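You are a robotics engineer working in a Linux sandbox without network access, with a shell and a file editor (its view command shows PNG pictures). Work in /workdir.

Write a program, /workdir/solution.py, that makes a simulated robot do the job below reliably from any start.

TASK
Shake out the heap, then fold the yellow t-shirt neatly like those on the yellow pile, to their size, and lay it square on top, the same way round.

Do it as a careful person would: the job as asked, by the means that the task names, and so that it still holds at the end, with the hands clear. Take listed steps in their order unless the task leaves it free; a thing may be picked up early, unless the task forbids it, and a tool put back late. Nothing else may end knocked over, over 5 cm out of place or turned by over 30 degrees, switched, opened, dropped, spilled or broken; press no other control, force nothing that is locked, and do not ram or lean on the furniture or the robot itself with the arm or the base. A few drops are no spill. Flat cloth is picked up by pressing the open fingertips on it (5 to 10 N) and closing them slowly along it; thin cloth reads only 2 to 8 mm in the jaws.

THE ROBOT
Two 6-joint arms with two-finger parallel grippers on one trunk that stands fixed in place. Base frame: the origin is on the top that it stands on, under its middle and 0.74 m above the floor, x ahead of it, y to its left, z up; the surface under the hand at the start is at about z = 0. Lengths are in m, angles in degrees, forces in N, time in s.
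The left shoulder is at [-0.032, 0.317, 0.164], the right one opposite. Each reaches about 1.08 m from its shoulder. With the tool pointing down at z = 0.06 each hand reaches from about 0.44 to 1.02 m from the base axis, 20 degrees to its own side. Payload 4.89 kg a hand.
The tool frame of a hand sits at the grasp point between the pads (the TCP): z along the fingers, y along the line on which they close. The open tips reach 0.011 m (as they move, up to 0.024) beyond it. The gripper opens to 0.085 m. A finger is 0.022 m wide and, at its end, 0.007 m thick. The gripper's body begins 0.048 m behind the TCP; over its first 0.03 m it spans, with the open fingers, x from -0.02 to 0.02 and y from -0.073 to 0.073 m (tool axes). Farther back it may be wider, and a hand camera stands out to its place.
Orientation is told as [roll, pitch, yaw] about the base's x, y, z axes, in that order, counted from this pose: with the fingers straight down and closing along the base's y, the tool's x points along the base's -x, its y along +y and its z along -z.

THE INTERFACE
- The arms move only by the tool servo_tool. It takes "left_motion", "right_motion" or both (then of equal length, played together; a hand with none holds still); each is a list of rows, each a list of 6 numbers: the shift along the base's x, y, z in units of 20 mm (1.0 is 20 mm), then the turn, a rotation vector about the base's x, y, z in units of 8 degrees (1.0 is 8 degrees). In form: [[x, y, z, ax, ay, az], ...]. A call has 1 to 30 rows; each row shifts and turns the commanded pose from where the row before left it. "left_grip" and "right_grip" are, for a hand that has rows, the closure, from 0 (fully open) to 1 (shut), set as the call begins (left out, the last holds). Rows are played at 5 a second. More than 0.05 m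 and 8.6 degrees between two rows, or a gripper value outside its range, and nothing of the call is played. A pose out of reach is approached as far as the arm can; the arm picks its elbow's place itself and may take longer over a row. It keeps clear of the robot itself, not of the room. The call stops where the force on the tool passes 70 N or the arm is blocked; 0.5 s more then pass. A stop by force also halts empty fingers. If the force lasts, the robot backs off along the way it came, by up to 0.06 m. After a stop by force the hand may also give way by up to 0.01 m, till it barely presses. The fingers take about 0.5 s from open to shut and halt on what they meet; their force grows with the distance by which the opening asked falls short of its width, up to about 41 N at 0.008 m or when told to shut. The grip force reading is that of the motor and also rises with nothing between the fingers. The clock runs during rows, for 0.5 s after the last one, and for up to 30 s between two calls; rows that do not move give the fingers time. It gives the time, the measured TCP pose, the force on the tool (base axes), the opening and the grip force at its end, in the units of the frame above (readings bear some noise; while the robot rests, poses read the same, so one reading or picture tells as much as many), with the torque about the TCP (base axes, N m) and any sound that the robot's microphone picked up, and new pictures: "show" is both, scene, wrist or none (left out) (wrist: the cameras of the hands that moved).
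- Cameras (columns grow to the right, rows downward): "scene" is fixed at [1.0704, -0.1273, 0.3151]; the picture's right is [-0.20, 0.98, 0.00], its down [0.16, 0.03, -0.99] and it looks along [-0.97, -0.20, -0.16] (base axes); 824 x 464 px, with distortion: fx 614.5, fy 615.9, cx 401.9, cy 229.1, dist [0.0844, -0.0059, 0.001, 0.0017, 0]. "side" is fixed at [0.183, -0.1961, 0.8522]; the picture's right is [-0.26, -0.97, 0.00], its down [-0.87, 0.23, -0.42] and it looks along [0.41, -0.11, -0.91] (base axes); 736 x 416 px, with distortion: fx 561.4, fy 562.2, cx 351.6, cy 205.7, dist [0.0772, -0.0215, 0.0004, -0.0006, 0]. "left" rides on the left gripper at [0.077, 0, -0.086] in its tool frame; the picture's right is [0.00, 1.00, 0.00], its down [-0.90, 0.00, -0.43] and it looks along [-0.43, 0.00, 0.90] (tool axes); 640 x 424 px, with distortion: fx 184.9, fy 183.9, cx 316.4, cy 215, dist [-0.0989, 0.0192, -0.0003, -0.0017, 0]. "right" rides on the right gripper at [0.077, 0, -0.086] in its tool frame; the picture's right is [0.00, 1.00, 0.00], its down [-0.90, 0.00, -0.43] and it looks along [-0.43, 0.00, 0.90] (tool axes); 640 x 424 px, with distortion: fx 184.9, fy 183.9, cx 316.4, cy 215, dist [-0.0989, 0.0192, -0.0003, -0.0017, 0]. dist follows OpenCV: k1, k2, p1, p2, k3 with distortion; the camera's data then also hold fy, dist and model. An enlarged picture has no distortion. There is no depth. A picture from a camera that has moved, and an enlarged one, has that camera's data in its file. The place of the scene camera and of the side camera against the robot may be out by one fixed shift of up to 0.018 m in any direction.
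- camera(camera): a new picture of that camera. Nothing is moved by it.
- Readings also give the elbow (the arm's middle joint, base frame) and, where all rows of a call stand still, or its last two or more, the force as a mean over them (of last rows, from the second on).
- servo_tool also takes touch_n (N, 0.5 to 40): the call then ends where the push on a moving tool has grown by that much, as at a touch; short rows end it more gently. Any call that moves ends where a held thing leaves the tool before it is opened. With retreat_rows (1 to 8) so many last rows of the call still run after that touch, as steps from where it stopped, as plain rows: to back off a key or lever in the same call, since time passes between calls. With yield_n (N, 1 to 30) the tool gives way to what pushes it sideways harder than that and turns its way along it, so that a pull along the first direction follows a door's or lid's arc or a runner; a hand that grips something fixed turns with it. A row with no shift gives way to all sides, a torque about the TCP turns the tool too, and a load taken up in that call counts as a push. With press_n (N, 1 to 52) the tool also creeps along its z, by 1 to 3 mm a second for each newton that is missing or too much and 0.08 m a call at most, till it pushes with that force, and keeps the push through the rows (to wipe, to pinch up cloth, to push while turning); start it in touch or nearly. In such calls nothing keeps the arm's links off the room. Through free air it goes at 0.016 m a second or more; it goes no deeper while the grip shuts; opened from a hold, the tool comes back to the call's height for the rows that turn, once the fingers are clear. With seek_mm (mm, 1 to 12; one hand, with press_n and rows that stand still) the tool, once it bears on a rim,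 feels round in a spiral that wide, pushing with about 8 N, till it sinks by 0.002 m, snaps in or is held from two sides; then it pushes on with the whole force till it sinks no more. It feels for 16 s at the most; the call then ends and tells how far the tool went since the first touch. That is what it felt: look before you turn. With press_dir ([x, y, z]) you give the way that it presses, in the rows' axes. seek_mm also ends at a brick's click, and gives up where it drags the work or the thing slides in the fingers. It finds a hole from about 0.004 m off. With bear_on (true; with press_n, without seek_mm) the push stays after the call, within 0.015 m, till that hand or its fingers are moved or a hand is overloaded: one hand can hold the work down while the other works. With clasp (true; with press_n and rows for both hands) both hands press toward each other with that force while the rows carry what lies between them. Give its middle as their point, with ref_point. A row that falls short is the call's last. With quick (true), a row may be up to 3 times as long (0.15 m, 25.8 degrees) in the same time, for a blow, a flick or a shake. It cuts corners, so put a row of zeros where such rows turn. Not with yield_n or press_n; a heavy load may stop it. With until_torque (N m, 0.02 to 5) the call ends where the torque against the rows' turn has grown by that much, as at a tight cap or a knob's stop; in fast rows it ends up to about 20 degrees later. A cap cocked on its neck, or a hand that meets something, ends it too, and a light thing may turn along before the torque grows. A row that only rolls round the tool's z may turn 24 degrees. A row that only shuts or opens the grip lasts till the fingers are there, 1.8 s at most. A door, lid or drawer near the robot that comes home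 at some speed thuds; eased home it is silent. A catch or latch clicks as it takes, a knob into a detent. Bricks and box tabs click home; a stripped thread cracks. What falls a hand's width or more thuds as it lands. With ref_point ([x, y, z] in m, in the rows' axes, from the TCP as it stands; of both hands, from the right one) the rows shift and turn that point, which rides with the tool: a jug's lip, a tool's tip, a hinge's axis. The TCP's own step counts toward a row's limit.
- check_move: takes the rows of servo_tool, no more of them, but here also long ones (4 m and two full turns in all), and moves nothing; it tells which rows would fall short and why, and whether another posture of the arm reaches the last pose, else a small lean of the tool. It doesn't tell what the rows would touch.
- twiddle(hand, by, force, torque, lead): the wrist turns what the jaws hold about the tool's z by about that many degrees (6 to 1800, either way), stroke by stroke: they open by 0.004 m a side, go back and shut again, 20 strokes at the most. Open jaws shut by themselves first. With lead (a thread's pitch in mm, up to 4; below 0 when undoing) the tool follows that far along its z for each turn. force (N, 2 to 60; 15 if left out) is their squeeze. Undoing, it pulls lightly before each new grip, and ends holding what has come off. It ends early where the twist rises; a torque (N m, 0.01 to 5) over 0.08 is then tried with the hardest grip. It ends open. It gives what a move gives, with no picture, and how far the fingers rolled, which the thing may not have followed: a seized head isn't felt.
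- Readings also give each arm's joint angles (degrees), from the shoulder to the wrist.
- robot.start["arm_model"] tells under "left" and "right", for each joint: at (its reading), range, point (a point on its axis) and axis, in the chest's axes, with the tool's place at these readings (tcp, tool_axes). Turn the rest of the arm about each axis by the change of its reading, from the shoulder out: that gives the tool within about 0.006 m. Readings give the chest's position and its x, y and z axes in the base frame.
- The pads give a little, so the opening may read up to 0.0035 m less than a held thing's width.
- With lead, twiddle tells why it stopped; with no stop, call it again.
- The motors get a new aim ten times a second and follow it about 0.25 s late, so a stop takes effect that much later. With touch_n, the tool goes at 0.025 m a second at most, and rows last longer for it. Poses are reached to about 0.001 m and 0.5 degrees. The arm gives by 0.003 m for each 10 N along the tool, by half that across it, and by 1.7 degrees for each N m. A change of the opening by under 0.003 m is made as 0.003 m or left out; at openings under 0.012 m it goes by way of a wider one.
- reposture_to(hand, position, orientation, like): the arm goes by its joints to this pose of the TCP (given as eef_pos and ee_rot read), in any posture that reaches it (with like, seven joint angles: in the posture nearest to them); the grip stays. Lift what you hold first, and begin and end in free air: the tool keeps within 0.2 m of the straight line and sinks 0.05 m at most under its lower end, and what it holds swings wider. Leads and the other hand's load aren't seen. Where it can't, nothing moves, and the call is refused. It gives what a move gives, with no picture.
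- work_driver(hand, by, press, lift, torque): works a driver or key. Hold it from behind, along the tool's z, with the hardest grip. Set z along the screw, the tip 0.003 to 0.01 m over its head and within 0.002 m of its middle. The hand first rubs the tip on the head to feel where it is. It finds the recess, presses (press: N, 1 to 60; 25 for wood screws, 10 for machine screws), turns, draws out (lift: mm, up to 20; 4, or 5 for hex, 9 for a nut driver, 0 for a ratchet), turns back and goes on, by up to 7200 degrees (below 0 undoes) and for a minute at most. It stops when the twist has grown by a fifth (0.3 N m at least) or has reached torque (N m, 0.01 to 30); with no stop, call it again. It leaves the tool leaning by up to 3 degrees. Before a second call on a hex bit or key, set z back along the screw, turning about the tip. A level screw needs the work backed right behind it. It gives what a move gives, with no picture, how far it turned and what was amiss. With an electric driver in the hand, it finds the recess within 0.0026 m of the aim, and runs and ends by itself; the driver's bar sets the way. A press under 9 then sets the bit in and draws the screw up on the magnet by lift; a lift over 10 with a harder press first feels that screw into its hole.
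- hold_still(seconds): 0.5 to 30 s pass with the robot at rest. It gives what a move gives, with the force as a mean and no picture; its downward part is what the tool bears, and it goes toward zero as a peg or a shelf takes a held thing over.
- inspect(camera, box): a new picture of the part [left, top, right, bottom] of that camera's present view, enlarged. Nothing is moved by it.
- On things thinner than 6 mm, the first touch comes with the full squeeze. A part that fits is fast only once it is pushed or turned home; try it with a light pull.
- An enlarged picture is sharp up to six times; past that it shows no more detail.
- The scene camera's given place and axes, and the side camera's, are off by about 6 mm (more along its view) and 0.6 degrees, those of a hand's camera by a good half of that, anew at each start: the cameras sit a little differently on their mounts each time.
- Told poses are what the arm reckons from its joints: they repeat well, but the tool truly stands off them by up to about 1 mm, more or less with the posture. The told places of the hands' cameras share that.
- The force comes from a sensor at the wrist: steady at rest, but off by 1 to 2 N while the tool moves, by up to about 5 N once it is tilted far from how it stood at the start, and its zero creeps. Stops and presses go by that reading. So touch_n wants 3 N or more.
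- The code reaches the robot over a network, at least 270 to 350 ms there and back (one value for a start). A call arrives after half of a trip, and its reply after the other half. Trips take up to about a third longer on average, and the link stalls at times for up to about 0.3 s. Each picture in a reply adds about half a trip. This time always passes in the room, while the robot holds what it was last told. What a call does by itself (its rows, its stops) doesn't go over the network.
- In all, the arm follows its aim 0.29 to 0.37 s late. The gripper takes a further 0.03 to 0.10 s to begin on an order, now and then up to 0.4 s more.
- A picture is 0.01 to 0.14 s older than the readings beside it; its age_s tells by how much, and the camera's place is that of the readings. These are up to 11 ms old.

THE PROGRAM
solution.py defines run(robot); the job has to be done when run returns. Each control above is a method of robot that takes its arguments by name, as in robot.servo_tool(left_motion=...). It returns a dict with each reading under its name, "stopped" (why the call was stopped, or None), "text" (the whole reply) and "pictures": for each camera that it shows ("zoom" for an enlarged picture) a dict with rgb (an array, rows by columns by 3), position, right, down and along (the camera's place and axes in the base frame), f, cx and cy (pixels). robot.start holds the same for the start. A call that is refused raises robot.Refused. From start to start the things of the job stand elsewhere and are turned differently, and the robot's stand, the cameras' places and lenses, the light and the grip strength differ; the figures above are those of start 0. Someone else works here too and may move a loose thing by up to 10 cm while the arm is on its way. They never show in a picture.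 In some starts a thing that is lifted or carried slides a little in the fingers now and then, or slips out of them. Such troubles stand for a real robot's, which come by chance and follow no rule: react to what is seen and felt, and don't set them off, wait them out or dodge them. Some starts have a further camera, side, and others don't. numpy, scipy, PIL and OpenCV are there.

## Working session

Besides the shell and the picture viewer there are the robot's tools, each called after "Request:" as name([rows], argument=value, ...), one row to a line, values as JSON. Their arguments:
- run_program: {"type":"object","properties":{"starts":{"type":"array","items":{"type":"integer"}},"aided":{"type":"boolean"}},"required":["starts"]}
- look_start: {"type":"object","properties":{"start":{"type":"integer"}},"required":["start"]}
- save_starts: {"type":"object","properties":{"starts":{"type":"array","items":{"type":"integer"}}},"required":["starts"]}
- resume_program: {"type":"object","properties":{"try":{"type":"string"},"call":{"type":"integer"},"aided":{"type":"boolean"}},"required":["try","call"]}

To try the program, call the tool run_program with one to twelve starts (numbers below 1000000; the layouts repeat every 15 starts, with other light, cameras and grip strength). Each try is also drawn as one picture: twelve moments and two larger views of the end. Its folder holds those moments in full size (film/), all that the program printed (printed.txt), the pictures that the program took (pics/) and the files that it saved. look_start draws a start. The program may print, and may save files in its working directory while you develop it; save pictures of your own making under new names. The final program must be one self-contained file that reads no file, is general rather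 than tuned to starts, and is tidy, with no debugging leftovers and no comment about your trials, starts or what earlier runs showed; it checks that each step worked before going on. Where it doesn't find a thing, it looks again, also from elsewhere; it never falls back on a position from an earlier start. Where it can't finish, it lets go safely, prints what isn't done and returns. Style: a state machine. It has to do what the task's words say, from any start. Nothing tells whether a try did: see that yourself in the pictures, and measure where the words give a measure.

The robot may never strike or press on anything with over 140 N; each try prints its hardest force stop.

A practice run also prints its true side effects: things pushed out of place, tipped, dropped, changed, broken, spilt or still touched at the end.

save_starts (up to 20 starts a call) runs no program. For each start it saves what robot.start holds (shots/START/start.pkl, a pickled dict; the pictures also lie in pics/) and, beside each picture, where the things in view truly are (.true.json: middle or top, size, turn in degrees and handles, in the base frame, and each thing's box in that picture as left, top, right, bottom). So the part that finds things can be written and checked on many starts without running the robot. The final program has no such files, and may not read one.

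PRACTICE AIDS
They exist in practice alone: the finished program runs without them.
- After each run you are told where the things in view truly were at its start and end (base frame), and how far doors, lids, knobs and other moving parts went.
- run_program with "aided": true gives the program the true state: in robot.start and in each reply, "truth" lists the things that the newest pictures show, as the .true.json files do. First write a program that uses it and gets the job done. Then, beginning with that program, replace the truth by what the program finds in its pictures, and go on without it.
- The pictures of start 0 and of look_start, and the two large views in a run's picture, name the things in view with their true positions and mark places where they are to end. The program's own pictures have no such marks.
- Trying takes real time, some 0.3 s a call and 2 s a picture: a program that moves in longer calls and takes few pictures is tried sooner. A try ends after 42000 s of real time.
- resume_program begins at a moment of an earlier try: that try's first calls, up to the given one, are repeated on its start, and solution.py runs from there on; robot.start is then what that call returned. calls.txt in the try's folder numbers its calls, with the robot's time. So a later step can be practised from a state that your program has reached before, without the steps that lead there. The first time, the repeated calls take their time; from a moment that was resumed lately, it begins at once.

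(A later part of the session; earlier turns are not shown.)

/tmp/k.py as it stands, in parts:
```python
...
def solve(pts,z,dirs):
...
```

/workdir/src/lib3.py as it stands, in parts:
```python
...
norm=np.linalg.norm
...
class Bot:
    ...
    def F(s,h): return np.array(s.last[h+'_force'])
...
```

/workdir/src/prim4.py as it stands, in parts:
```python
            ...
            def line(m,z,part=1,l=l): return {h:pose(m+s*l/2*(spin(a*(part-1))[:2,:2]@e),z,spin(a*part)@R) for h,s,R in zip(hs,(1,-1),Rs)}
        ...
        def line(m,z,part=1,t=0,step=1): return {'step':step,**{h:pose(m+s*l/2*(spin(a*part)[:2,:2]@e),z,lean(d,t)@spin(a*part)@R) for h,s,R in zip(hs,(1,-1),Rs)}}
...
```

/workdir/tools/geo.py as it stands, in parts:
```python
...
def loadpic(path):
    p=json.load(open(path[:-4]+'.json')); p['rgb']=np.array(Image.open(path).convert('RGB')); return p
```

View /workdir/view/a.png

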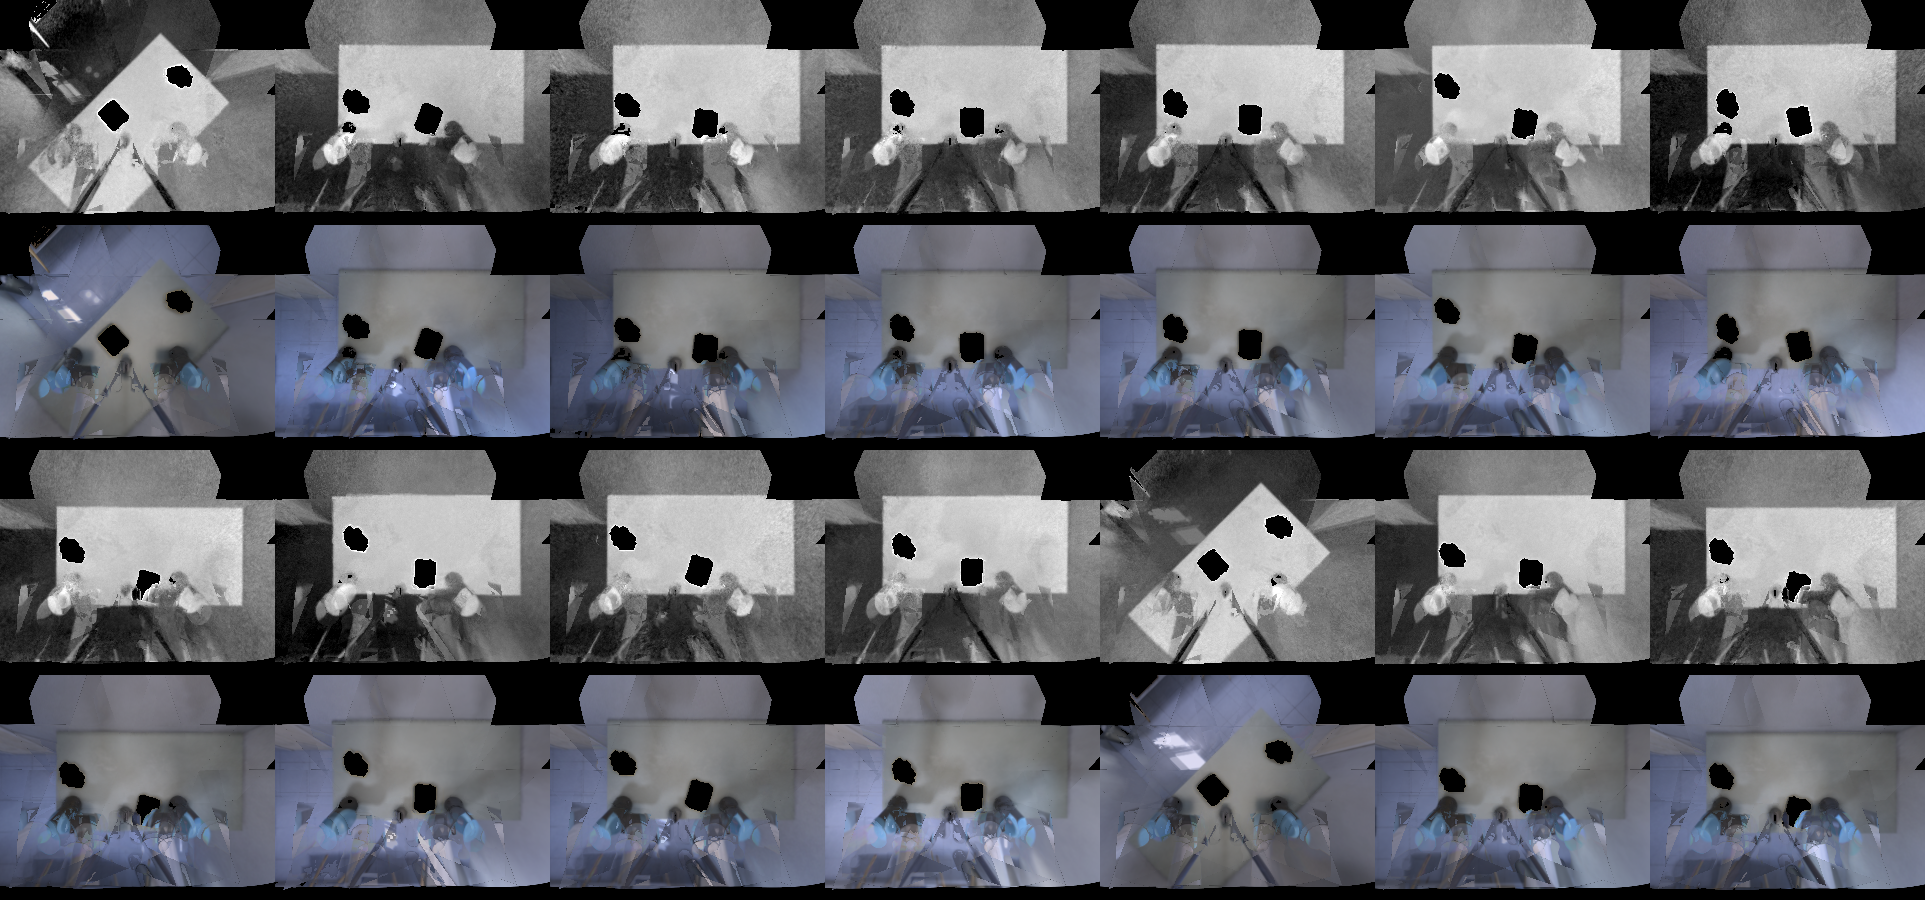

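```bash
cd /workdir
mkdir -p prog && cat > prog/a_geo.py <<'E'
"""Shakes out a heaped t-shirt, folds it like those on the pile and lays it on top.

A state machine (Job, at the end) looks at the cloth after every step and picks
the next one from what it sees. Lengths are in m, angles in degrees.
"""
import itertools
import math
from collections import Counter, namedtuple
from enum import Enum, auto

import cv2
import numpy as np
from numpy.linalg import norm
from scipy import ndimage
from scipy.spatial.transform import Rotation

HANDS = ('left', 'right')
OTHER = {'left': 'right', 'right': 'left'}
SIDE = {'left': 1.0, 'right': -1.0}
AHEAD = np.array([1.0, 0.0])
UP = np.array([0.0, 0.0, 1.0])
DOWN = np.diag([-1.0, 1.0, -1.0])  # tool axes with the fingers straight down
OPEN = 0.085                       # widest opening of the jaws
TIP = 0.024                        # from the TCP to the shut fingertips
EMPTY = 0.0008                     # shut jaws that read less hold nothing


# ---------------------------------------------------------------- geometry

def unit(v):
    return np.asarray(v, float) / max(norm(v), 1e-9)


def at(xy, z):
    return np.array([xy[0], xy[1], z], float)


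def perp(d):
    return np.array([-d[1], d[0]])


def heading(d):
    return math.degrees(math.atan2(d[1], d[0]))


def way(angle):
    return np.array([math.cos(math.radians(angle)), math.sin(math.radians(angle))])


def swing(d, e):
    """The shortest turn from direction d to direction e."""
    return (heading(e) - heading(d) + 180) % 360 - 180


def turning(vector):
    return Rotation.from_rotvec(vector, degrees=True).as_matrix()


def spin(angle):
    return turning(UP * angle)


def lean(d, angle):
    """The turn that moves the wrist towards d."""
    return turning(at(perp(unit(d)), 0) * angle)


def jaws(d):
    """Tool axes that point down and close along d."""
    return spin(heading(d) - 90) @ DOWN


def pose(xy, z, axes):
    """The TCP pose that has the shut fingertips at a point."""
    return at(xy, z) - TIP * axes[:, 2], axes


class Frame:
    """Shirt coordinates on the table: u across, v from the collar towards the hem."""

    def __init__(self, origin, down):
        self.o = np.asarray(origin, float)
        self.v = unit(down)
        self.u = -perp(self.v)

    def __call__(self, u, v):
        return self.o + np.multiply.outer(u, self.u) + np.multiply.outer(v, self.v)

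    def of(self, xy):
        return (np.asarray(xy) - self.o) @ np.array([self.u, self.v]).T


class Pile(namedtuple('Pile', 'frame width length height')):
    """The top shirt of the pile; its frame starts at the collar."""

    @property
    def middle(self):
        return self.frame(0, self.length / 2)

    def corners(self, grow=0.0):
        u = np.array([-1, 1, 1, -1]) * (self.width / 2 + grow)
        return self.frame(u, self.length / 2 + np.array([-1, -1, 1, 1]) * (self.length / 2 + grow))

    def beside(self, xy):
        """How far points lie outside the pile, seen from above."""
        half = np.array([self.width, self.length]) / 2
        return norm(np.maximum(abs(self.frame.of(xy) - [0, half[1]]) - half, 0), axis=-1)
E
cat > prog/b_room.py <<'E'
# ---------------------------------------------------------------- room for the arms
# A path is a list of waypoints. A waypoint maps a hand to its (position, axes) and
# may also give "step", the longest row on the way there, and "leg", its part of the path.

BASES = {hand: np.array([0.06, 0.42 * SIDE[hand]]) for hand in HANDS}
BALLS = [3, 3, 8, 3, 8, 4, 3, 5, 2, 3, 2]  # per link, from the base to the fingers
RADII = np.repeat([.06, .06, .05, .056, .04, .042, .042, .043, .024, .028, .016], BALLS)
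UPPER_ARM, ELBOW, WRIST, FINGERS = 6, 14, 25, 42  # where their balls begin
MAST = np.array([[[0, 0, 0.02], [0, 0, 0.07]]
                 + [[-0.3 * t, 0, 0.1 + t] for t in np.arange(20) * 0.04]])
MAST_RADII = np.array([0.055] * 2 + [0.024] * 20)
LEANS = np.array([(a, b) for a in range(-45, 46, 15) for b in range(-45, 46, 15)
                  if math.hypot(a, b) < 50])  # about the tool's x and y
LEANINGS = turning(np.c_[LEANS, np.zeros(len(LEANS))])

Edge = namedtuple('Edge', 'normal distance wall')
Plan = namedtuple('Plan', 'cost path hands')


def posture(hand, p, axes):
    """For TCP poses: the reserve of reach and joint range, and balls that cover the arm."""
    mirror = np.array([1.0, -SIDE[hand], 1.0])
    p, x, z = p * mirror, axes[:, :, 0] * mirror, axes[:, :, 2] * mirror
    y = np.cross(z, x)
    shoulder = at(BASES['right'], 0.164) + 0 * p
    wrist3 = p - 0.242 * z
    d = wrist3 - shoulder
    pan = np.arctan2(d[:, 1], d[:, 0]) - np.arcsin(0.134 / np.maximum(norm(d[:, :2], axis=1), 0.135))
    out = np.stack([np.cos(pan), np.sin(pan), 0 * pan], 1)
    n = np.cross(UP, out)
    a = np.cross(z, n)
    a /= np.maximum(norm(a, axis=1, keepdims=True), 1e-6)
    wrist2 = wrist3 - 0.1 * a
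    wrist1 = wrist2 - 0.134 * n
    d = wrist1 - shoulder
    span = norm(d, axis=1)
    bend = np.arccos(np.clip((span ** 2 - 0.425 ** 2 - 0.392 ** 2) / (2 * 0.425 * 0.392), -1, 1))
    lift = np.arctan2((d * out).sum(1), d[:, 2]) - np.arccos(
        np.clip((span ** 2 + 0.425 ** 2 - 0.392 ** 2) / (2 * span * 0.425), -1, 1))
    elbow = shoulder + 0.425 * (np.sin(lift)[:, None] * out + np.cos(lift)[:, None] * UP)
    pitch = lift + bend + np.arctan2(a[:, 2], (a * out).sum(1))
    yaw = np.arcsin(np.clip((z * n).sum(1), -1, 1))
    roll = np.arctan2((y * a).sum(1), -(x * a).sum(1))
    spare = np.array([[160], [160], [55], [65], [165]]) - np.degrees(
        [abs(pan), bend, -pitch, abs(yaw), abs(roll)])
    links = [(shoulder - 0.12 * UP, shoulder + 0.02 * UP),
             (shoulder + 0.06 * n, shoulder + 0.158 * n),
             (shoulder + 0.138 * n, elbow + 0.138 * n),
             (elbow + 0.027 * n, elbow + 0.147 * n),
             (elbow + 0.007 * n, wrist1 + 0.007 * n),
             (wrist1 - 0.013 * n, wrist2),
             (wrist2 - 0.01 * a, wrist3 + 0.01 * a),
             (wrist3 - 0.02 * z, p - 0.085 * z),
             (p + 0.045 * x - 0.105 * z, p + 0.08 * x - 0.095 * z),
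             (p - 0.06 * z - 0.035 * y, p - 0.06 * z + 0.035 * y),
             (p - 0.012 * y, p + 0.012 * y)]
    balls = [u[:, None] + (v - u)[:, None] * np.linspace(0, 1, count)[:, None]
             for (u, v), count in zip(links, BALLS)]
    return np.minimum(0.805 - span, 0.003 * spare.min(0)), np.concatenate(balls, 1) * mirror


def gap(a, radii_a, b, radii_b):
    """The least gap between two sets of balls, pose by pose."""
    square = (a * a).sum(2)[:, :, None] + (b * b).sum(2)[:, None] - 2 * a @ b.transpose(0, 2, 1)
    return (np.sqrt(np.maximum(square, 0)) - radii_a[:, None] - radii_b).min((1, 2))


def between_arms(left, right):
    return gap(left, RADII, right, RADII) - 0.012


def sample(path, step, turn):
    """Poses along a path for each hand of its first waypoint; later ones may leave a hand out."""
    now = {hand: path[0][hand] for hand in HANDS if hand in path[0]}
    points = {hand: [p[None]] for hand, (p, _) in now.items()}
    turns = {hand: [axes[None]] for hand, (_, axes) in now.items()}
    for waypoint in path[1:]:
        goal = {hand: waypoint.get(hand, now[hand]) for hand in now}
        moves = {hand: (goal[hand][0] - p,
                        Rotation.from_matrix(goal[hand][1] @ axes.T).as_rotvec(degrees=True))
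                 for hand, (p, axes) in now.items()}
        longest = min(step, waypoint.get('step', step))
        count = max(1, *(math.ceil(max(norm(shift) / longest, norm(twist) / turn) - 1e-6)
                         for shift, twist in moves.values()))
        t = np.arange(1, count + 1)[:, None] / count
        for hand, (shift, twist) in moves.items():
            points[hand].append(now[hand][0] + t * shift)
            turns[hand].append(turning(t * twist) @ now[hand][1])
        now = goal
    return {hand: (np.concatenate(points[hand]), np.concatenate(turns[hand])) for hand in now}


def poses_of(waypoint):
    return {hand: waypoint[hand] for hand in HANDS if hand in waypoint}


def raised(waypoint, height):
    return {hand: (p + UP * height, axes) for hand, (p, axes) in poses_of(waypoint).items()}


def leg(plan, name):
    return [waypoint for waypoint in plan.path if waypoint.get('leg') == name]


class Room:
    """What stands round the arms, and paths that keep clear of it."""

    def __init__(self):
        self.edges = []
        self.pile = None

    def on_table(self, xy):
        """How far points lie within the table's edges."""
        return np.min([edge.distance - xy @ edge.normal for edge in self.edges], 0)

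    def off_walls(self, xy):
        return np.min([np.ones(xy.shape[:-1])] + [edge.distance - xy @ edge.normal
                                                  for edge in self.edges if edge.wall], 0)

    def clearance(self, hand, p, axes):
        """The room that one arm has to spare at each pose, and its balls."""
        reserve, balls = posture(hand, p, axes)
        moving, radii = balls[:, UPPER_ARM:], RADII[UPPER_ARM:]
        spare = [reserve,
                 gap(balls[:, :ELBOW], RADII[:ELBOW], balls[:, WRIST:], RADII[WRIST:]) - 0.05,
                 gap(moving, radii, MAST, MAST_RADII) - 0.02,
                 (balls[:, UPPER_ARM:FINGERS, 2] - RADII[UPPER_ARM:FINGERS]).min(1) + 0.01,
                 (self.off_walls(moving[..., :2]) - radii).min(1) - 0.015]
        if self.pile:
            above = np.maximum(moving[..., 2] - self.pile.height, 0)
            spare.append((np.hypot(self.pile.beside(moving[..., :2]), above) - radii).min(1))
        return np.min(spare, 0), balls

    def margin(self, path):
        """The least room along a path of both hands; below zero it can't be played."""
        bare = [poses_of(waypoint) for waypoint in path]
        spare, balls = zip(*(self.clearance(hand, *poses)
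                             for hand, poses in sample(bare, 0.06, 20).items()))
        return min(np.min(spare), between_arms(*balls).min())

    def ease(self, path):
        """Leans the tools about their tips where the arms need the room; gives cost and path.

        The first waypoint is a pinch: there they may only lean about the line of closing.
        """
        if self.margin(path) > 0.008:
            return 0.0, path
        dense = [path[0]]
        for waypoint in path[1:]:
            poses = sample([dense[-1], poses_of(waypoint)], 0.1, 40)
            dense += [{**waypoint, **{hand: (p[i], axes[i]) for hand, (p, axes) in poses.items()}}
                      for i in range(1, len(poses['left'][0]))]
        size = norm(LEANS, axis=1)
        change = norm(LEANS[:, None] - LEANS, axis=2)
        change = 1e-4 * change + 1e-5 * change ** 2
        pinching = np.where((LEANS[:, 0] == 0) & (size <= 30), 4e-4 * size ** 2, 9.0)
        total, trail = pinching[:, None] + pinching, []
        for waypoint in dense:
            leant, spare, balls = {}, {}, {}
            for hand in HANDS:
                p, axes = waypoint[hand]
                options = axes @ LEANINGS
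                leant[hand] = (p + TIP * (axes[:, 2] - options[:, :, 2]), options)
                spare[hand], balls[hand] = self.clearance(hand, *leant[hand])
            i, j = np.nonzero(np.logical_and.outer(
                *(spare[hand] > min(0, spare[hand].max() - 0.01) for hand in HANDS)))
            room = np.full(total.shape, -0.2)
            room[i, j] = np.minimum(between_arms(balls['left'][i], balls['right'][j]),
                                    np.minimum(spare['left'][i], spare['right'][j]))
            hop = change if trail else np.where(change > 0, 99.0, 0.0)
            first = total[:, None, :] + hop[:, :, None]
            second = first.min(0)[:, :, None] + hop
            trail.append((first.argmin(0), second.argmin(1), leant))
            total = (second.min(1) + 5e-5 * (size[:, None] + size)
                     + 3 * np.maximum(0.01 - room, 0) + (room < 0.002))
        i, j = np.unravel_index(total.argmin(), total.shape)
        for waypoint, (first, second, leant) in reversed(list(enumerate(trail))):
            dense[waypoint] = {**dense[waypoint], **{hand: (leant[hand][0][k], leant[hand][1][k])
                                                     for hand, k in zip(HANDS, (i, j))}}
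            j = second[i, j]
            i = first[i, j]
        return 0.1 * total.min(), dense

    def choose(self, plans, tries=3):
        """The cheapest of the plans that has room, its tools leant as needed, or None."""
        def promise(plan):
            return (plan.cost + max(0.01 - self.margin(plan.path), 0)
                    + max(0.004 - self.margin(plan.path[:1]), 0))

        best = None
        for n, plan in enumerate(sorted(plans, key=promise)[:3 * tries]):
            if best and (n >= tries or best.cost <= plan.cost + 0.001):
                break
            cost, path = self.ease(plan.path)
            cost += plan.cost
            if (not best or cost < best.cost) and self.margin(path) > 0:
                best = Plan(cost, path, plan.hands)
        return best

    def route(self, start, goal):
        """A path through free air between two waypoints, or None."""
        def high(waypoint):
            return {hand: (at(p, max(p[2], 0.14)), axes) for hand, (p, axes) in waypoint.items()}

        goal = {**start, **goal}
        a, b = high(start), high(goal)
        home = {hand: (np.array([0.42, 0.28 * SIDE[hand], 0.25]), DOWN) for hand in HANDS}
        half = {hand: ((a[hand][0] + b[hand][0]) / 2, spin(-30 * SIDE[hand]) @ DOWN) for hand in HANDS}
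        vias = [[]] + [[{hand: b[hand]}] for hand in HANDS]
        for stop in (half, home):
            vias += [[stop]] + [[{**b, hand: stop[hand]}] for hand in HANDS]
            vias += [[{hand: stop[hand]}, {OTHER[hand]: b[OTHER[hand]]}] for hand in HANDS]
        vias += [[{hand: home[hand]}, home] + last for hand in HANDS
                 for last in ([], [{'left': b['left']}], [{'right': b['right']}])]
        ends = min(0.004, self.margin([a]) - 0.002, self.margin([b]) - 0.002)
        for least in (ends, ends - 0.01):
            for via in vias:
                if self.margin([a] + via + [b]) > least:
                    return without_stops(start, [a] + via + [b, goal])
        return None


def without_stops(start, path):
    now, moving = dict(start), []
    for waypoint in path:
        if any(norm(p - now[hand][0]) + norm(axes - now[hand][1]) > 1e-3
               for hand, (p, axes) in waypoint.items()):
            moving.append(waypoint)
        now.update(waypoint)
    return moving
E
cat > prog/d_see.py <<'E'
# ---------------------------------------------------------------- seeing

def project(picture, points):
    """Pixels of points in a picture; far outside for what lies behind the camera."""
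    d = points - np.asarray(picture['position'])
    z = d @ np.asarray(picture['along'])
    seen = z > 1e-3
    x, y = (d @ np.asarray(picture[axis]) / np.maximum(z, 1e-3) for axis in ('right', 'down'))
    if picture.get('dist') is not None:
        k1, k2, p1, p2, k3 = picture['dist']
        r = x * x + y * y
        seen &= r < 9
        s = 1 + k1 * r + k2 * r ** 2 + k3 * r ** 3
        x, y = (x * s + 2 * p1 * x * y + p2 * (r + 2 * x * x),
                y * s + p1 * (r + 2 * y * y) + 2 * p2 * x * y)
    pixels = np.stack([picture['f'] * x + picture['cx'],
                       picture.get('fy', picture['f']) * y + picture['cy']], -1)
    return np.where(seen[..., None], pixels, -1e4).astype(np.float32)


class View:
    """A hand camera's picture, redrawn as a map of the level plane at height z."""

    def __init__(self, picture, middle, z, half=0.42, cell=0.002):
        self.picture, self.z, self.cell = picture, z, cell
        self.corner = np.asarray(middle, float) + half
        n = int(2 * half / cell)
        self.xy = self.place(np.stack(np.meshgrid(np.arange(n), np.arange(n)), -1))
        pixels = project(picture, np.dstack([self.xy, np.full((n, n), z)]))
        rows, columns = picture['rgb'].shape[:2]
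        rows = min(rows, picture['cy'] + 0.2 * picture['f'])  # the fingers begin there
        self.seen = ((pixels > 1) & (pixels < [columns - 2, rows - 2])).all(-1)
        rgb = cv2.remap(picture['rgb'], pixels, None, cv2.INTER_LINEAR)
        self.rgb = cv2.GaussianBlur(rgb, (0, 0), 0.6).astype(np.float32)
        bright = self.rgb[..., :2].max(-1)
        self.cloth = (bright - self.rgb[..., 2] > 0.48 * bright) & (bright > 30) & self.seen

    def place(self, pixel):
        return self.corner - np.asarray(pixel, float)[..., ::-1] * self.cell

    def pixel(self, xy):
        return ((self.corner - np.asarray(xy, float)) / self.cell)[..., ::-1]

    def read(self, layer, xy):
        column, row = np.moveaxis(self.pixel(xy), -1, 0)
        return ndimage.map_coordinates(layer, [row, column], order=1, mode='nearest')

    def hidden_by(self, pile):
        """The part of the map that the pile covers."""
        eye, foot = np.asarray(self.picture['position']), pile.corners(0.008)
        top = eye[:2] + (foot - eye[:2]) * (eye[2] - self.z) / (eye[2] - pile.height)
        hull = cv2.convexHull(np.int32(self.pixel(np.r_[foot, top])))
        return cv2.fillPoly(np.zeros(self.seen.shape, np.uint8), [hull], 1) > 0

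    def pieces(self, mask):
        mask = cv2.morphologyEx(mask.astype(np.uint8), cv2.MORPH_OPEN, np.ones((3, 3)))
        contours = cv2.findContours(mask, cv2.RETR_EXTERNAL, cv2.CHAIN_APPROX_NONE)[0]
        return [c for c in contours if cv2.contourArea(c) * self.cell ** 2 > 0.006]

    def cloth_near(self, xy, without=None):
        """The piece of cloth nearest to a point, leaving out a pile; None if there is none."""
        pieces = self.pieces(self.cloth & ~self.hidden_by(without) if without else self.cloth)
        point = tuple(self.pixel(xy).tolist())
        if not pieces:
            return None
        return Cloth(self, max(pieces, key=lambda c: cv2.pointPolygonTest(c, point, True)))


class Part:
    """A stretch of the shirt's outline, given by its right half, and the seam that runs along it."""

    def __init__(self, half, inward, seam=None):
        corners = np.array([(-u, v) for u, v in half[::-1]] + half)
        points, normals = [], []
        for a, b in zip(corners, corners[1:]):
            count = round(norm(b - a) / 0.008)
            points += [a + (b - a) * (i + 0.5) / count for i in range(count)]
            normals += [perp(unit(b - a)) * inward] * count
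        self.points, self.normals, self.seam = np.array(points), np.array(normals), seam


def arc(half_width, v, bow):
    u = np.linspace(-half_width, half_width, 30)
    return np.c_[u, v - bow * u * u]


LENGTH = 0.43       # of the flat shirt, from the collar's tips to the hem
PRINT_AREA = 0.0024  # of the green picture on its chest
COLLAR_LINE = [(0.025, 0.011), (0.053, 0), (0.06, 0.013)]
COLLAR = Part(COLLAR_LINE + [(0.08, 0.021)], 1, arc(0.05, 0.031, 4.2))
NECK = Part(COLLAR_LINE + [(0.138, 0.044)], 1, COLLAR.seam)
HEM = Part([(0.154, 0), (0.155, -0.06)], -1, arc(0.13, -0.018, 0))
FRONT_SEAM = arc(0.045, 0.066, 12)

Fit = namedtuple('Fit', 'misfit frame')


class Cloth:
    """One piece of cloth in a view."""

    def __init__(self, view, contour):
        self.view = view
        self.mask = cv2.drawContours(np.zeros(view.seen.shape, np.uint8), [contour], 0, 1, -1) > 0
        self.points = view.xy[self.mask]
        self.outline = view.place(contour[:, 0])
        self.middle = self.points.mean(0)
        self.whole = bool(ndimage.binary_erosion(view.seen, iterations=2)[self.mask].all())
        inside, outside = (ndimage.distance_transform_edt(m) for m in (self.mask, ~self.mask))
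        depth = np.where(self.mask, inside - 0.5, 0.5 - outside)
        self.depth = cv2.GaussianBlur(depth, (0, 0), 1) * view.cell
        hue = view.rgb[..., 1] / (view.rgb[..., 0] + 1)
        self.print = view.xy[(hue > 1.35 * np.median(hue[self.mask])) & (self.depth > 0.003)]
        self.print_shown = len(self.print) * view.cell ** 2 / PRINT_AREA
        shade = np.log(view.rgb[..., :2].sum(-1) + 10)
        self.seams = cv2.GaussianBlur(shade, (0, 0), 3) - cv2.GaussianBlur(shade, (0, 0), 0.7)

    def within(self, xy):
        """How far points lie within the outline."""
        return self.view.read(self.depth, xy)

    def inward(self, xy, reach=0.004):
        slope = np.stack([self.within(xy + d) - self.within(xy - d) for d in np.eye(2) * reach], -1)
        return slope / np.maximum(norm(slope, axis=-1, keepdims=True), 1e-9)

    def rim(self, start, d):
        """How far the cloth reaches from a point along d."""
        t = np.arange(0, 0.5, 0.001)
        return t[self.within(start + t[:, None] * d) > 0].max(initial=0)

    def sides(self, frame, v):
        """How far the cloth reaches to either side of the frame's axis, by the sign of u."""
        return {s: self.rim(frame(0, v), s * frame.u) for s in (1, -1)}

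    def tip(self, point):
        """Where to pinch a corner of the outline, and the way into the cloth from there."""
        d = unit(self.points[norm(self.points - point, axis=1) < 0.035].mean(0) - point)
        return point + 0.016 * d, d

    def seam(self, frame, line):
        """How clearly a seam shows along a line."""
        return max(self.view.read(self.seams, frame(line[:, 0], line[:, 1] + shift)).mean()
                   for shift in np.linspace(-0.008, 0.008, 9))

    def settle(self, part, frame):
        """Slides a part of the outline from a frame onto the cloth's rim."""
        origin, axes = frame.o, np.array([frame.u, frame.v])
        for _ in range(12):
            xy = part.points @ axes + origin
            middle, error, slope = xy.mean(0), self.within(xy), self.inward(xy)
            weight = 1 / np.sqrt(1 + (error / 0.005) ** 2)
            rates = np.c_[slope, (perp((xy - middle).T).T * slope).sum(1)] * weight[:, None]
            move = np.linalg.solve(rates.T @ rates + np.diag([1e-2, 1e-2, 1e-4]),
                                   -rates.T @ (error * weight))
            turn = spin(math.degrees(move[2]))[:2, :2].T
            origin, axes = (origin - middle) @ turn + middle + move[:2], axes @ turn
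        xy = part.points @ axes + origin
        askew = 1 - (self.inward(xy) * (part.normals @ axes)).sum(1)
        misfit = np.minimum(abs(self.within(xy)), 0.02).mean() + 0.01 * askew.mean()
        return Fit(misfit, Frame(origin, axes[1]))

    def find(self, part):
        """The place along the whole rim where a part of the outline and its seam fit best."""
        rim = self.outline[::3]
        normal = self.inward(rim, 0.012)
        fits = []
        for k in np.array([1, 3, 5]) * len(part.points) // 6:
            angle = np.arctan2(normal[:, 1], normal[:, 0]) - math.radians(heading(part.normals[k]))
            axes = Rotation.from_rotvec(np.outer(-angle, UP)).as_matrix()[:, :2, :2]
            origin = rim - part.points[k] @ axes
            xy, inward = part.points @ axes + origin[:, None], part.normals @ axes
            error = sum(np.minimum(abs(self.within(xy + d * inward) - d), 0.02).mean(1)
                        for d in (0.008, -0.008))
            fits += [self.settle(part, Frame(origin[i], axes[i, 1])) for i in np.argsort(error)[:3]]
        fits = [Fit(misfit + 0.004 * np.clip(1 - self.seam(frame, part.seam) / 0.025, 0, 1), frame)
                for misfit, frame in fits]
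        return min(fits, key=lambda fit: fit.misfit)

    def box(self):
        """The smallest rectangle round the cloth: its middle, long direction, length and width."""
        middle, size, angle = cv2.minAreaRect(self.outline.astype(np.float32))
        return np.array(middle), way(angle + 90 * (size[1] > size[0])), max(size), min(size)

    def squareness(self):
        _, _, length, width = self.box()
        return len(self.points) * self.view.cell ** 2 / (length * width)


def overview(pictures, z):
    return [View(picture, (0.2, 0), z, 1.2, 0.008) for picture in pictures]


def find_table(pictures):
    """The table's four edges. It is told by its tint; an edge with no floor behind it is a wall."""
    tints = []
    for view in overview(pictures, 0):
        red, green, blue = np.moveaxis(view.rgb, -1, 0)
        total = red + green + blue + 1
        plain = view.seen & (total > 120) & (blue > 0.7 * np.maximum(red, green))
        tint = np.where(plain, (2 * green - red - blue) / total, np.nan)
        tints.append(tint - np.nanmedian(tint[norm(view.xy - (0.3, 0), axis=-1) < 0.22]))
    known = np.isfinite(tints).any(0)
    xy, tint = view.xy[known], np.nanmedian(np.array(tints)[:, known], 0)
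    vote = np.clip(tint / 0.02 + 1, -1, 1)
    marks = np.arange(-1.6, 1.6, 0.004)

    def rectangle(angle):
        normals = [way(angle + 90 * k) for k in range(4)]
        far = xy @ np.transpose(normals)
        limits = np.array(normals) @ (0.3, 0) + 0.15
        for k in list(range(4)) * 3:
            band = np.delete(far < limits, k, 1).all(1)
            sums = np.histogram(far[band, k], marks, weights=vote[band])[0].cumsum()
            limits[k] = marks[1 + sums.argmax()]
        return sums.max(), angle, normals, limits, far

    best = max(map(rectangle, range(0, 90, 3)), key=lambda found: found[0])
    best = max(map(rectangle, best[1] + np.linspace(-2, 2, 9)), key=lambda found: found[0])
    _, _, normals, limits, far = best
    edges = []
    for k, (normal, limit) in enumerate(zip(normals, limits)):
        behind = np.delete(far < limits, k, 1).all(1) & (abs(far[:, k] - limit - 0.08) < 0.05)
        floor = behind.any() and np.percentile(tint[behind], 25) < -0.062
        overhung = (MAST[0, :, :2] @ normal).max() > limit
        log('edge', normal.round(2), round(limit, 3), behind.any() and np.percentile(tint[behind], [10, 25, 50]).round(3), overhung)
        edges.append(Edge(normal, limit, not (floor or overhung)))
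    return edges


def find_cloths(pictures, room):
    """The pieces of cloth on the table, the squarest first."""
    views = overview(pictures, 0.03)
    votes = sum(view.cloth * 1.0 - 0.4 * view.seen for view in views)
    mask = (votes > 0) & (room.on_table(views[0].xy) > -0.05)
    return sorted((Cloth(views[0], piece) for piece in views[0].pieces(mask)),
                  key=lambda cloth: -cloth.squareness())


def print_height(pictures, near):
    """The height of the chest print near a point, from where the rays to it meet, or None."""
    cloths = [View(picture, near, 0.04, 0.2).cloth_near(near) for picture in pictures]
    across, eyes = [], []
    for cloth in cloths:
        if cloth and 0.7 < cloth.print_shown < 1.4:
            eyes.append(np.asarray(cloth.view.picture['position']))
            ray = unit(at(cloth.print.mean(0), cloth.view.z) - eyes[-1])
            across.append(np.eye(3) - np.outer(ray, ray))
    if not across or np.linalg.eigvalsh(sum(across))[0] < 0.02:
        return None
    return np.linalg.solve(sum(across), sum(a @ eye for a, eye in zip(across, eyes)))[2]


def read_pile(cloth):
    """The top shirt of a pile, or None if the cloth is not a folded shirt with its print up."""
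    if not cloth or not cloth.whole or cloth.squareness() < 0.85 or cloth.print_shown < 0.6:
        return None
    middle, down, length, width = cloth.box()
    down = down * np.sign((cloth.print.mean(0) - middle) @ down)
    frame = Frame(middle - down * length / 2, down)
    return Pile(frame, width, length, cloth.view.z)
E
cat > /tmp/s2.py <<'E'
import sys,glob,re,time;sys.path.insert(0,'tools')
from geo import loadpic
def log(*a): out.append(a)
exec(''.join(open(f'prog/{n}.py').read() for n in ('a_geo','b_room','d_see')))
for d in sorted(glob.glob('runs/01[67]_*')):
    out=[]; t=time.time()
    fs=[f for f in sorted(glob.glob(f'{d}/pics/*.png')) if 'zoom' not in f and not f.split('/')[-1].startswith('000')][:4]
    pics=[loadpic(f) for f in fs]; room=Room(); room.edges=find_table(pics)
    cl=find_cloths(pics,room)
    print(d[5:],' | '.join(f"{heading(a[1]):.0f} {a[2]} {a[3]} {'W' if e.wall else '-'}" for a,e in zip(out,room.edges)))
    m=re.search(r"'centre': \[(.*?)\].*?'yaw': ([-\d.]+)",open(d+'/log.txt').read().split('PILE')[1].split('TEE')[0])
    s=f"    {[(c.middle.round(2).tolist(),round(c.squareness(),2)) for c in cl]}"
    zs=[loadpic(f) for f in sorted(glob.glob(f'{d}/pics/*_zoom.png'))]
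    if zs:
        c=np.array(eval(m[1]))[:2]; F=Frame(c+way(float(m[2])+90)*0.1145,-way(float(m[2])+90))
        h=print_height(pics+zs[:1],cl[0].middle); C=View(zs[0],c,0.042,0.25).cloth_near(c); P=read_pile(C)
        s+=f" h={h and round(h,3)} sq={C.squareness():.2f} pr={C.print_shown:.2f} cup={F.of(C.print.mean(0)).round(3)} "+(f"o={F.of(P.frame.o).round(3)} end={F.of(P.frame(0,P.length)).round(3)} a={swing(F.v,P.frame.v):.1f} w={P.width:.3f} l={P.length:.3f}" if P else 'NONE')
    print(s,f'{time.time()-t:.1f}s')
E
python3 /tmp/s2.py 2>&1 | cut -c1-230
```

```text
016_start15 45 0.388 [-0.064 -0.06  -0.052] W | 135 0.72 [-0.036 -0.03  -0.025] W | -135 0.416 [-0.034 -0.03  -0.027] W | -45 0.788 [-0.061 -0.046 -0.041] W
    [([0.19, 0.1], 0.95), ([0.49, -0.44], 0.8)] h=0.038 sq=0.93 pr=1.19 cup=[-0.003  0.15 ] o=[-0.003  0.008] end=[-0.008  0.224] a=1.3 w=0.177 l=0.216 0.8s
016_start16 2 0.748 False W | 92 0.472 [-0.06  -0.057 -0.053] W | -178 0.02 [-0.062 -0.056 -0.048] - | -88 1.0 [-0.042 -0.039 -0.029] W
    [([0.15, -0.22], 0.91), ([0.29, 0.34], 0.87)] h=0.032 sq=0.93 pr=1.09 cup=[0.003 0.148] o=[0.003 0.007] end=[0.001 0.217] a=0.6 w=0.174 l=0.210 0.8s
016_start17 0 0.736 False W | 90 0.496 [-0.064 -0.061 -0.056] W | 180 0.048 [-0.063 -0.052 -0.042] - | -90 0.992 [-0.04  -0.037 -0.031] W
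    [([0.12, -0.23], 0.94), ([0.26, 0.37], 0.82)] h=0.033 sq=0.86 pr=1.15 cup=[0.    0.155] o=[-0.     0.012] end=[-0.002  0.225] a=0.3 w=0.177 l=0.213 0.8s
016_start18 1 0.744 False W | 91 0.544 [-0.058 -0.056 -0.053] W | -179 0.044 [-0.06  -0.052 -0.043] - | -89 0.936 [-0.034 -0.031 -0.027] W
    [([0.13, -0.16], 1.01), ([0.28, 0.38], 0.79)] h=0.026 sq=0.94 pr=1.11 cup=[0.002 0.153] o=[0.003 0.014] end=[0.001 0.223] a=0.5 w=0.175 l=0.209 0.9s
016_start19 0 0.728 False W | 90 0.544 [-0.064 -0.062 -0.057] W | 180 0.04 [-0.063 -0.054 -0.041] - | -90 0.944 [-0.031 -0.029 -0.026] W
    [([0.16, -0.19], 0.99), ([0.27, 0.39], 0.81)] h=0.032 sq=0.94 pr=1.11 cup=[-0.002  0.153] o=[-0.001  0.012] end=[-0.005  0.222] a=1.0 w=0.174 l=0.210 0.9s
016_start20 -1 0.736 False W | 89 0.552 [-0.051 -0.049 -0.047] W | 179 0.044 [-0.058 -0.044 -0.038] - | -91 0.96 [-0.028 -0.026 -0.023] W
    [([0.12, -0.18], 0.92), ([0.41, 0.43], 0.77)] h=0.035 sq=0.93 pr=1.20 cup=[0.001 0.158] o=[-0.001  0.013] end=[-0.    0.23] a=-0.1 w=0.181 l=0.217 0.9s
016_start21 1 0.736 False W | 91 0.536 [-0.073 -0.07  -0.066] - | -179 0.044 [-0.067 -0.06  -0.05 ] - | -89 0.96 [-0.052 -0.05  -0.045] W
    [([0.15, -0.18], 0.96), ([0.27, 0.37], 0.79)] h=0.028 sq=0.93 pr=1.18 cup=[-0.003  0.152] o=[-0.004  0.01 ] end=[-0.004  0.223] a=0.0 w=0.177 l=0.212 0.8s
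016_start22 -1 0.656 [-0.03  -0.027 -0.024] W | 89 0.552 [-0.066 -0.063 -0.059] - | 179 0.132 [-0.068 -0.063 -0.048] - | -91 0.936 [-0.032 -0.029 -0.027] W
    [([0.03, -0.17], 0.93), ([0.3, 0.41], 0.82)] 0.8s
016_start23 1 0.736 False W | 91 0.536 [-0.062 -0.06  -0.057] W | -179 0.044 [-0.058 -0.048 -0.035] - | -89 0.952 [-0.031 -0.028 -0.025] W
    [([0.14, -0.18], 1.01), ([0.28, 0.36], 0.83)] h=0.031 sq=0.93 pr=1.12 cup=[-0.001  0.151] o=[-0.004  0.011] end=[0.002 0.221] a=-1.7 w=0.175 l=0.209 0.9s
016_start24 0 0.728 False W | 90 0.536 [-0.072 -0.068 -0.064] - | 180 0.04 [-0.058 -0.051 -0.044] - | -90 0.944 [-0.043 -0.04  -0.035] W
    [([0.13, -0.18], 0.96), ([0.38, 0.41], 0.79)] h=0.027 sq=0.93 pr=1.15 cup=[0.002 0.155] o=[0.    0.013] end=[0.    0.225] a=0.1 w=0.175 l=0.212 0.9s
016_start25 1 0.736 False W | 91 0.548 [-0.06  -0.058 -0.055] W | -179 0.044 [-0.06  -0.049 -0.043] - | -89 0.952 [-0.036 -0.033 -0.03 ] W
    [([0.15, -0.18], 0.95), ([0.38, 0.4], 0.76)] h=0.032 sq=0.93 pr=1.15 cup=[0.001 0.154] o=[0.    0.011] end=[0.001 0.225] a=-0.1 w=0.179 l=0.214 0.9s
016_start26 0 0.736 False W | 90 0.544 [-0.065 -0.063 -0.059] - | 180 0.048 [-0.063 -0.054 -0.046] - | -90 0.944 [-0.043 -0.038 -0.033] W
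    [([0.14, -0.18], 0.95), ([0.38, 0.36], 0.73)] h=0.037 sq=0.93 pr=1.14 cup=[0.002 0.158] o=[0.001 0.016] end=[0.001 0.228] a=0.1 w=0.176 l=0.212 0.9s
017_start27 -1 0.74 False W | 89 0.536 [-0.068 -0.066 -0.063] - | 179 0.044 [-0.062 -0.05  -0.044] - | -91 0.96 [-0.039 -0.036 -0.033] W
    [([0.13, -0.2], 0.95), ([0.39, 0.35], 0.8)] h=0.043 sq=0.94 pr=1.14 cup=[-0.002  0.154] o=[-0.004  0.014] end=[-0.003  0.223] a=-0.5 w=0.175 l=0.209 0.9s
017_start28 0 0.728 False W | 90 0.536 [-0.063 -0.06  -0.056] W | 180 0.048 [-0.057 -0.048 -0.042] - | -90 0.944 [-0.039 -0.035 -0.032] W
    [([0.15, -0.18], 0.95), ([0.39, 0.42], 0.78)] h=0.033 sq=0.93 pr=1.10 cup=[-0.     0.154] o=[0.    0.012] end=[-0.004  0.225] a=1.0 w=0.176 l=0.213 0.9s
017_start29 0 0.728 False W | 90 0.528 [-0.06  -0.058 -0.056] W | 180 0.032 [-0.061 -0.053 -0.04 ] - | -90 0.936 [-0.031 -0.029 -0.027] W
    [([0.13, -0.17], 1.03), ([0.33, 0.35], 0.8)] h=0.029 sq=0.95 pr=1.04 cup=[-0.001  0.147] o=[-0.    0.01] end=[-0.004  0.214] a=1.0 w=0.168 l=0.204 0.9s
017_start30 45 0.392 [-0.058 -0.053 -0.047] W | 135 0.704 [-0.041 -0.034 -0.03 ] W | -135 0.404 [-0.036 -0.032 -0.029] W | -45 0.792 [-0.059 -0.047 -0.043] W
    [([0.19, 0.1], 0.96), ([0.49, -0.43], 0.81)] h=0.036 sq=0.93 pr=1.17 cup=[-0.002  0.153] o=[-0.003  0.011] end=[-0.003  0.229] a=-0.0 w=0.179 l=0.219 0.9s
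017_start32 1 0.736 False W | 91 0.492 [-0.063 -0.061 -0.059] W | -179 0.044 [-0.059 -0.05  -0.038] - | -89 1.004 [-0.03  -0.027 -0.025] W
    [([0.12, -0.23], 0.94), ([0.26, 0.37], 0.85)] h=0.037 sq=0.84 pr=1.13 cup=[0.002 0.158] NONE 0.9s
017_start37 0 0.64 [-0.033 -0.03  -0.028] W | 90 0.552 [-0.064 -0.061 -0.057] W | 180 0.152 [-0.062 -0.056 -0.041] - | -90 0.968 [-0.032 -0.029 -0.027] W
    [([0.02, -0.17], 0.93), ([0.29, 0.42], 0.8)] 0.8s
017_start45 45 0.392 [-0.055 -0.053 -0.048] W | 135 0.72 [-0.035 -0.027 -0.025] W | -135 0.412 [-0.034 -0.031 -0.027] W | -45 0.792 [-0.055 -0.043 -0.04 ] W
    [([0.19, 0.09], 0.95), ([0.49, -0.42], 0.81)] h=0.029 sq=0.93 pr=1.17 cup=[-0.003  0.155] o=[-0.004  0.014] end=[-0.006  0.232] a=0.5 w=0.179 l=0.217 0.9s
017_start47 0 0.736 False W | 90 0.488 [-0.054 -0.052 -0.049] W | 180 0.04 [-0.055 -0.047 -0.039] - | -90 1.008 [-0.032 -0.031 -0.027] W
    [([0.12, -0.23], 0.93), ([0.26, 0.36], 0.86)] h=0.031 sq=0.84 pr=1.11 cup=[0.    0.152] NONE 0.9s
017_start52 -1 0.648 [-0.031 -0.03  -0.028] W | 89 0.552 [-0.059 -0.057 -0.053] W | 179 0.148 [-0.061 -0.056 -0.047] - | -91 0.952 [-0.037 -0.034 -0.032] W
    [([0.03, -0.17], 0.92), ([0.3, 0.41], 0.79)] 0.8s
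017_start60 45 0.392 [-0.057 -0.054 -0.045] W | 135 0.696 [-0.034 -0.028 -0.025] W | -135 0.416 [-0.032 -0.03  -0.027] W | -45 0.792 [-0.057 -0.043 -0.04 ] W
    [([0.19, 0.1], 0.95), ([0.48, -0.42], 0.81)] h=0.033 sq=0.93 pr=1.11 cup=[-0.006  0.157] o=[-0.007  0.017] end=[-0.009  0.231] a=0.4 w=0.176 l=0.214 0.8s
017_start67 0 0.648 [-0.034 -0.031 -0.029] W | 90 0.536 [-0.067 -0.063 -0.058] - | 180 0.136 [-0.062 -0.056 -0.046] - | -90 0.952 [-0.033 -0.031 -0.028] W
    [([0.03, -0.18], 0.93), ([0.3, 0.41], 0.81)] 0.8s
017_start75 45 0.392 [-0.063 -0.06  -0.056] W | 135 0.696 [-0.039 -0.036 -0.032] W | -135 0.404 [-0.037 -0.034 -0.03 ] W | -45 0.792 [-0.066 -0.051 -0.047] W
    [([0.19, 0.1], 0.95), ([0.49, -0.42], 0.82)] h=0.036 sq=0.93 pr=1.12 cup=[-0.002  0.16 ] o=[-0.004  0.022] end=[-0.006  0.233] a=0.4 w=0.174 l=0.212 0.9s
```

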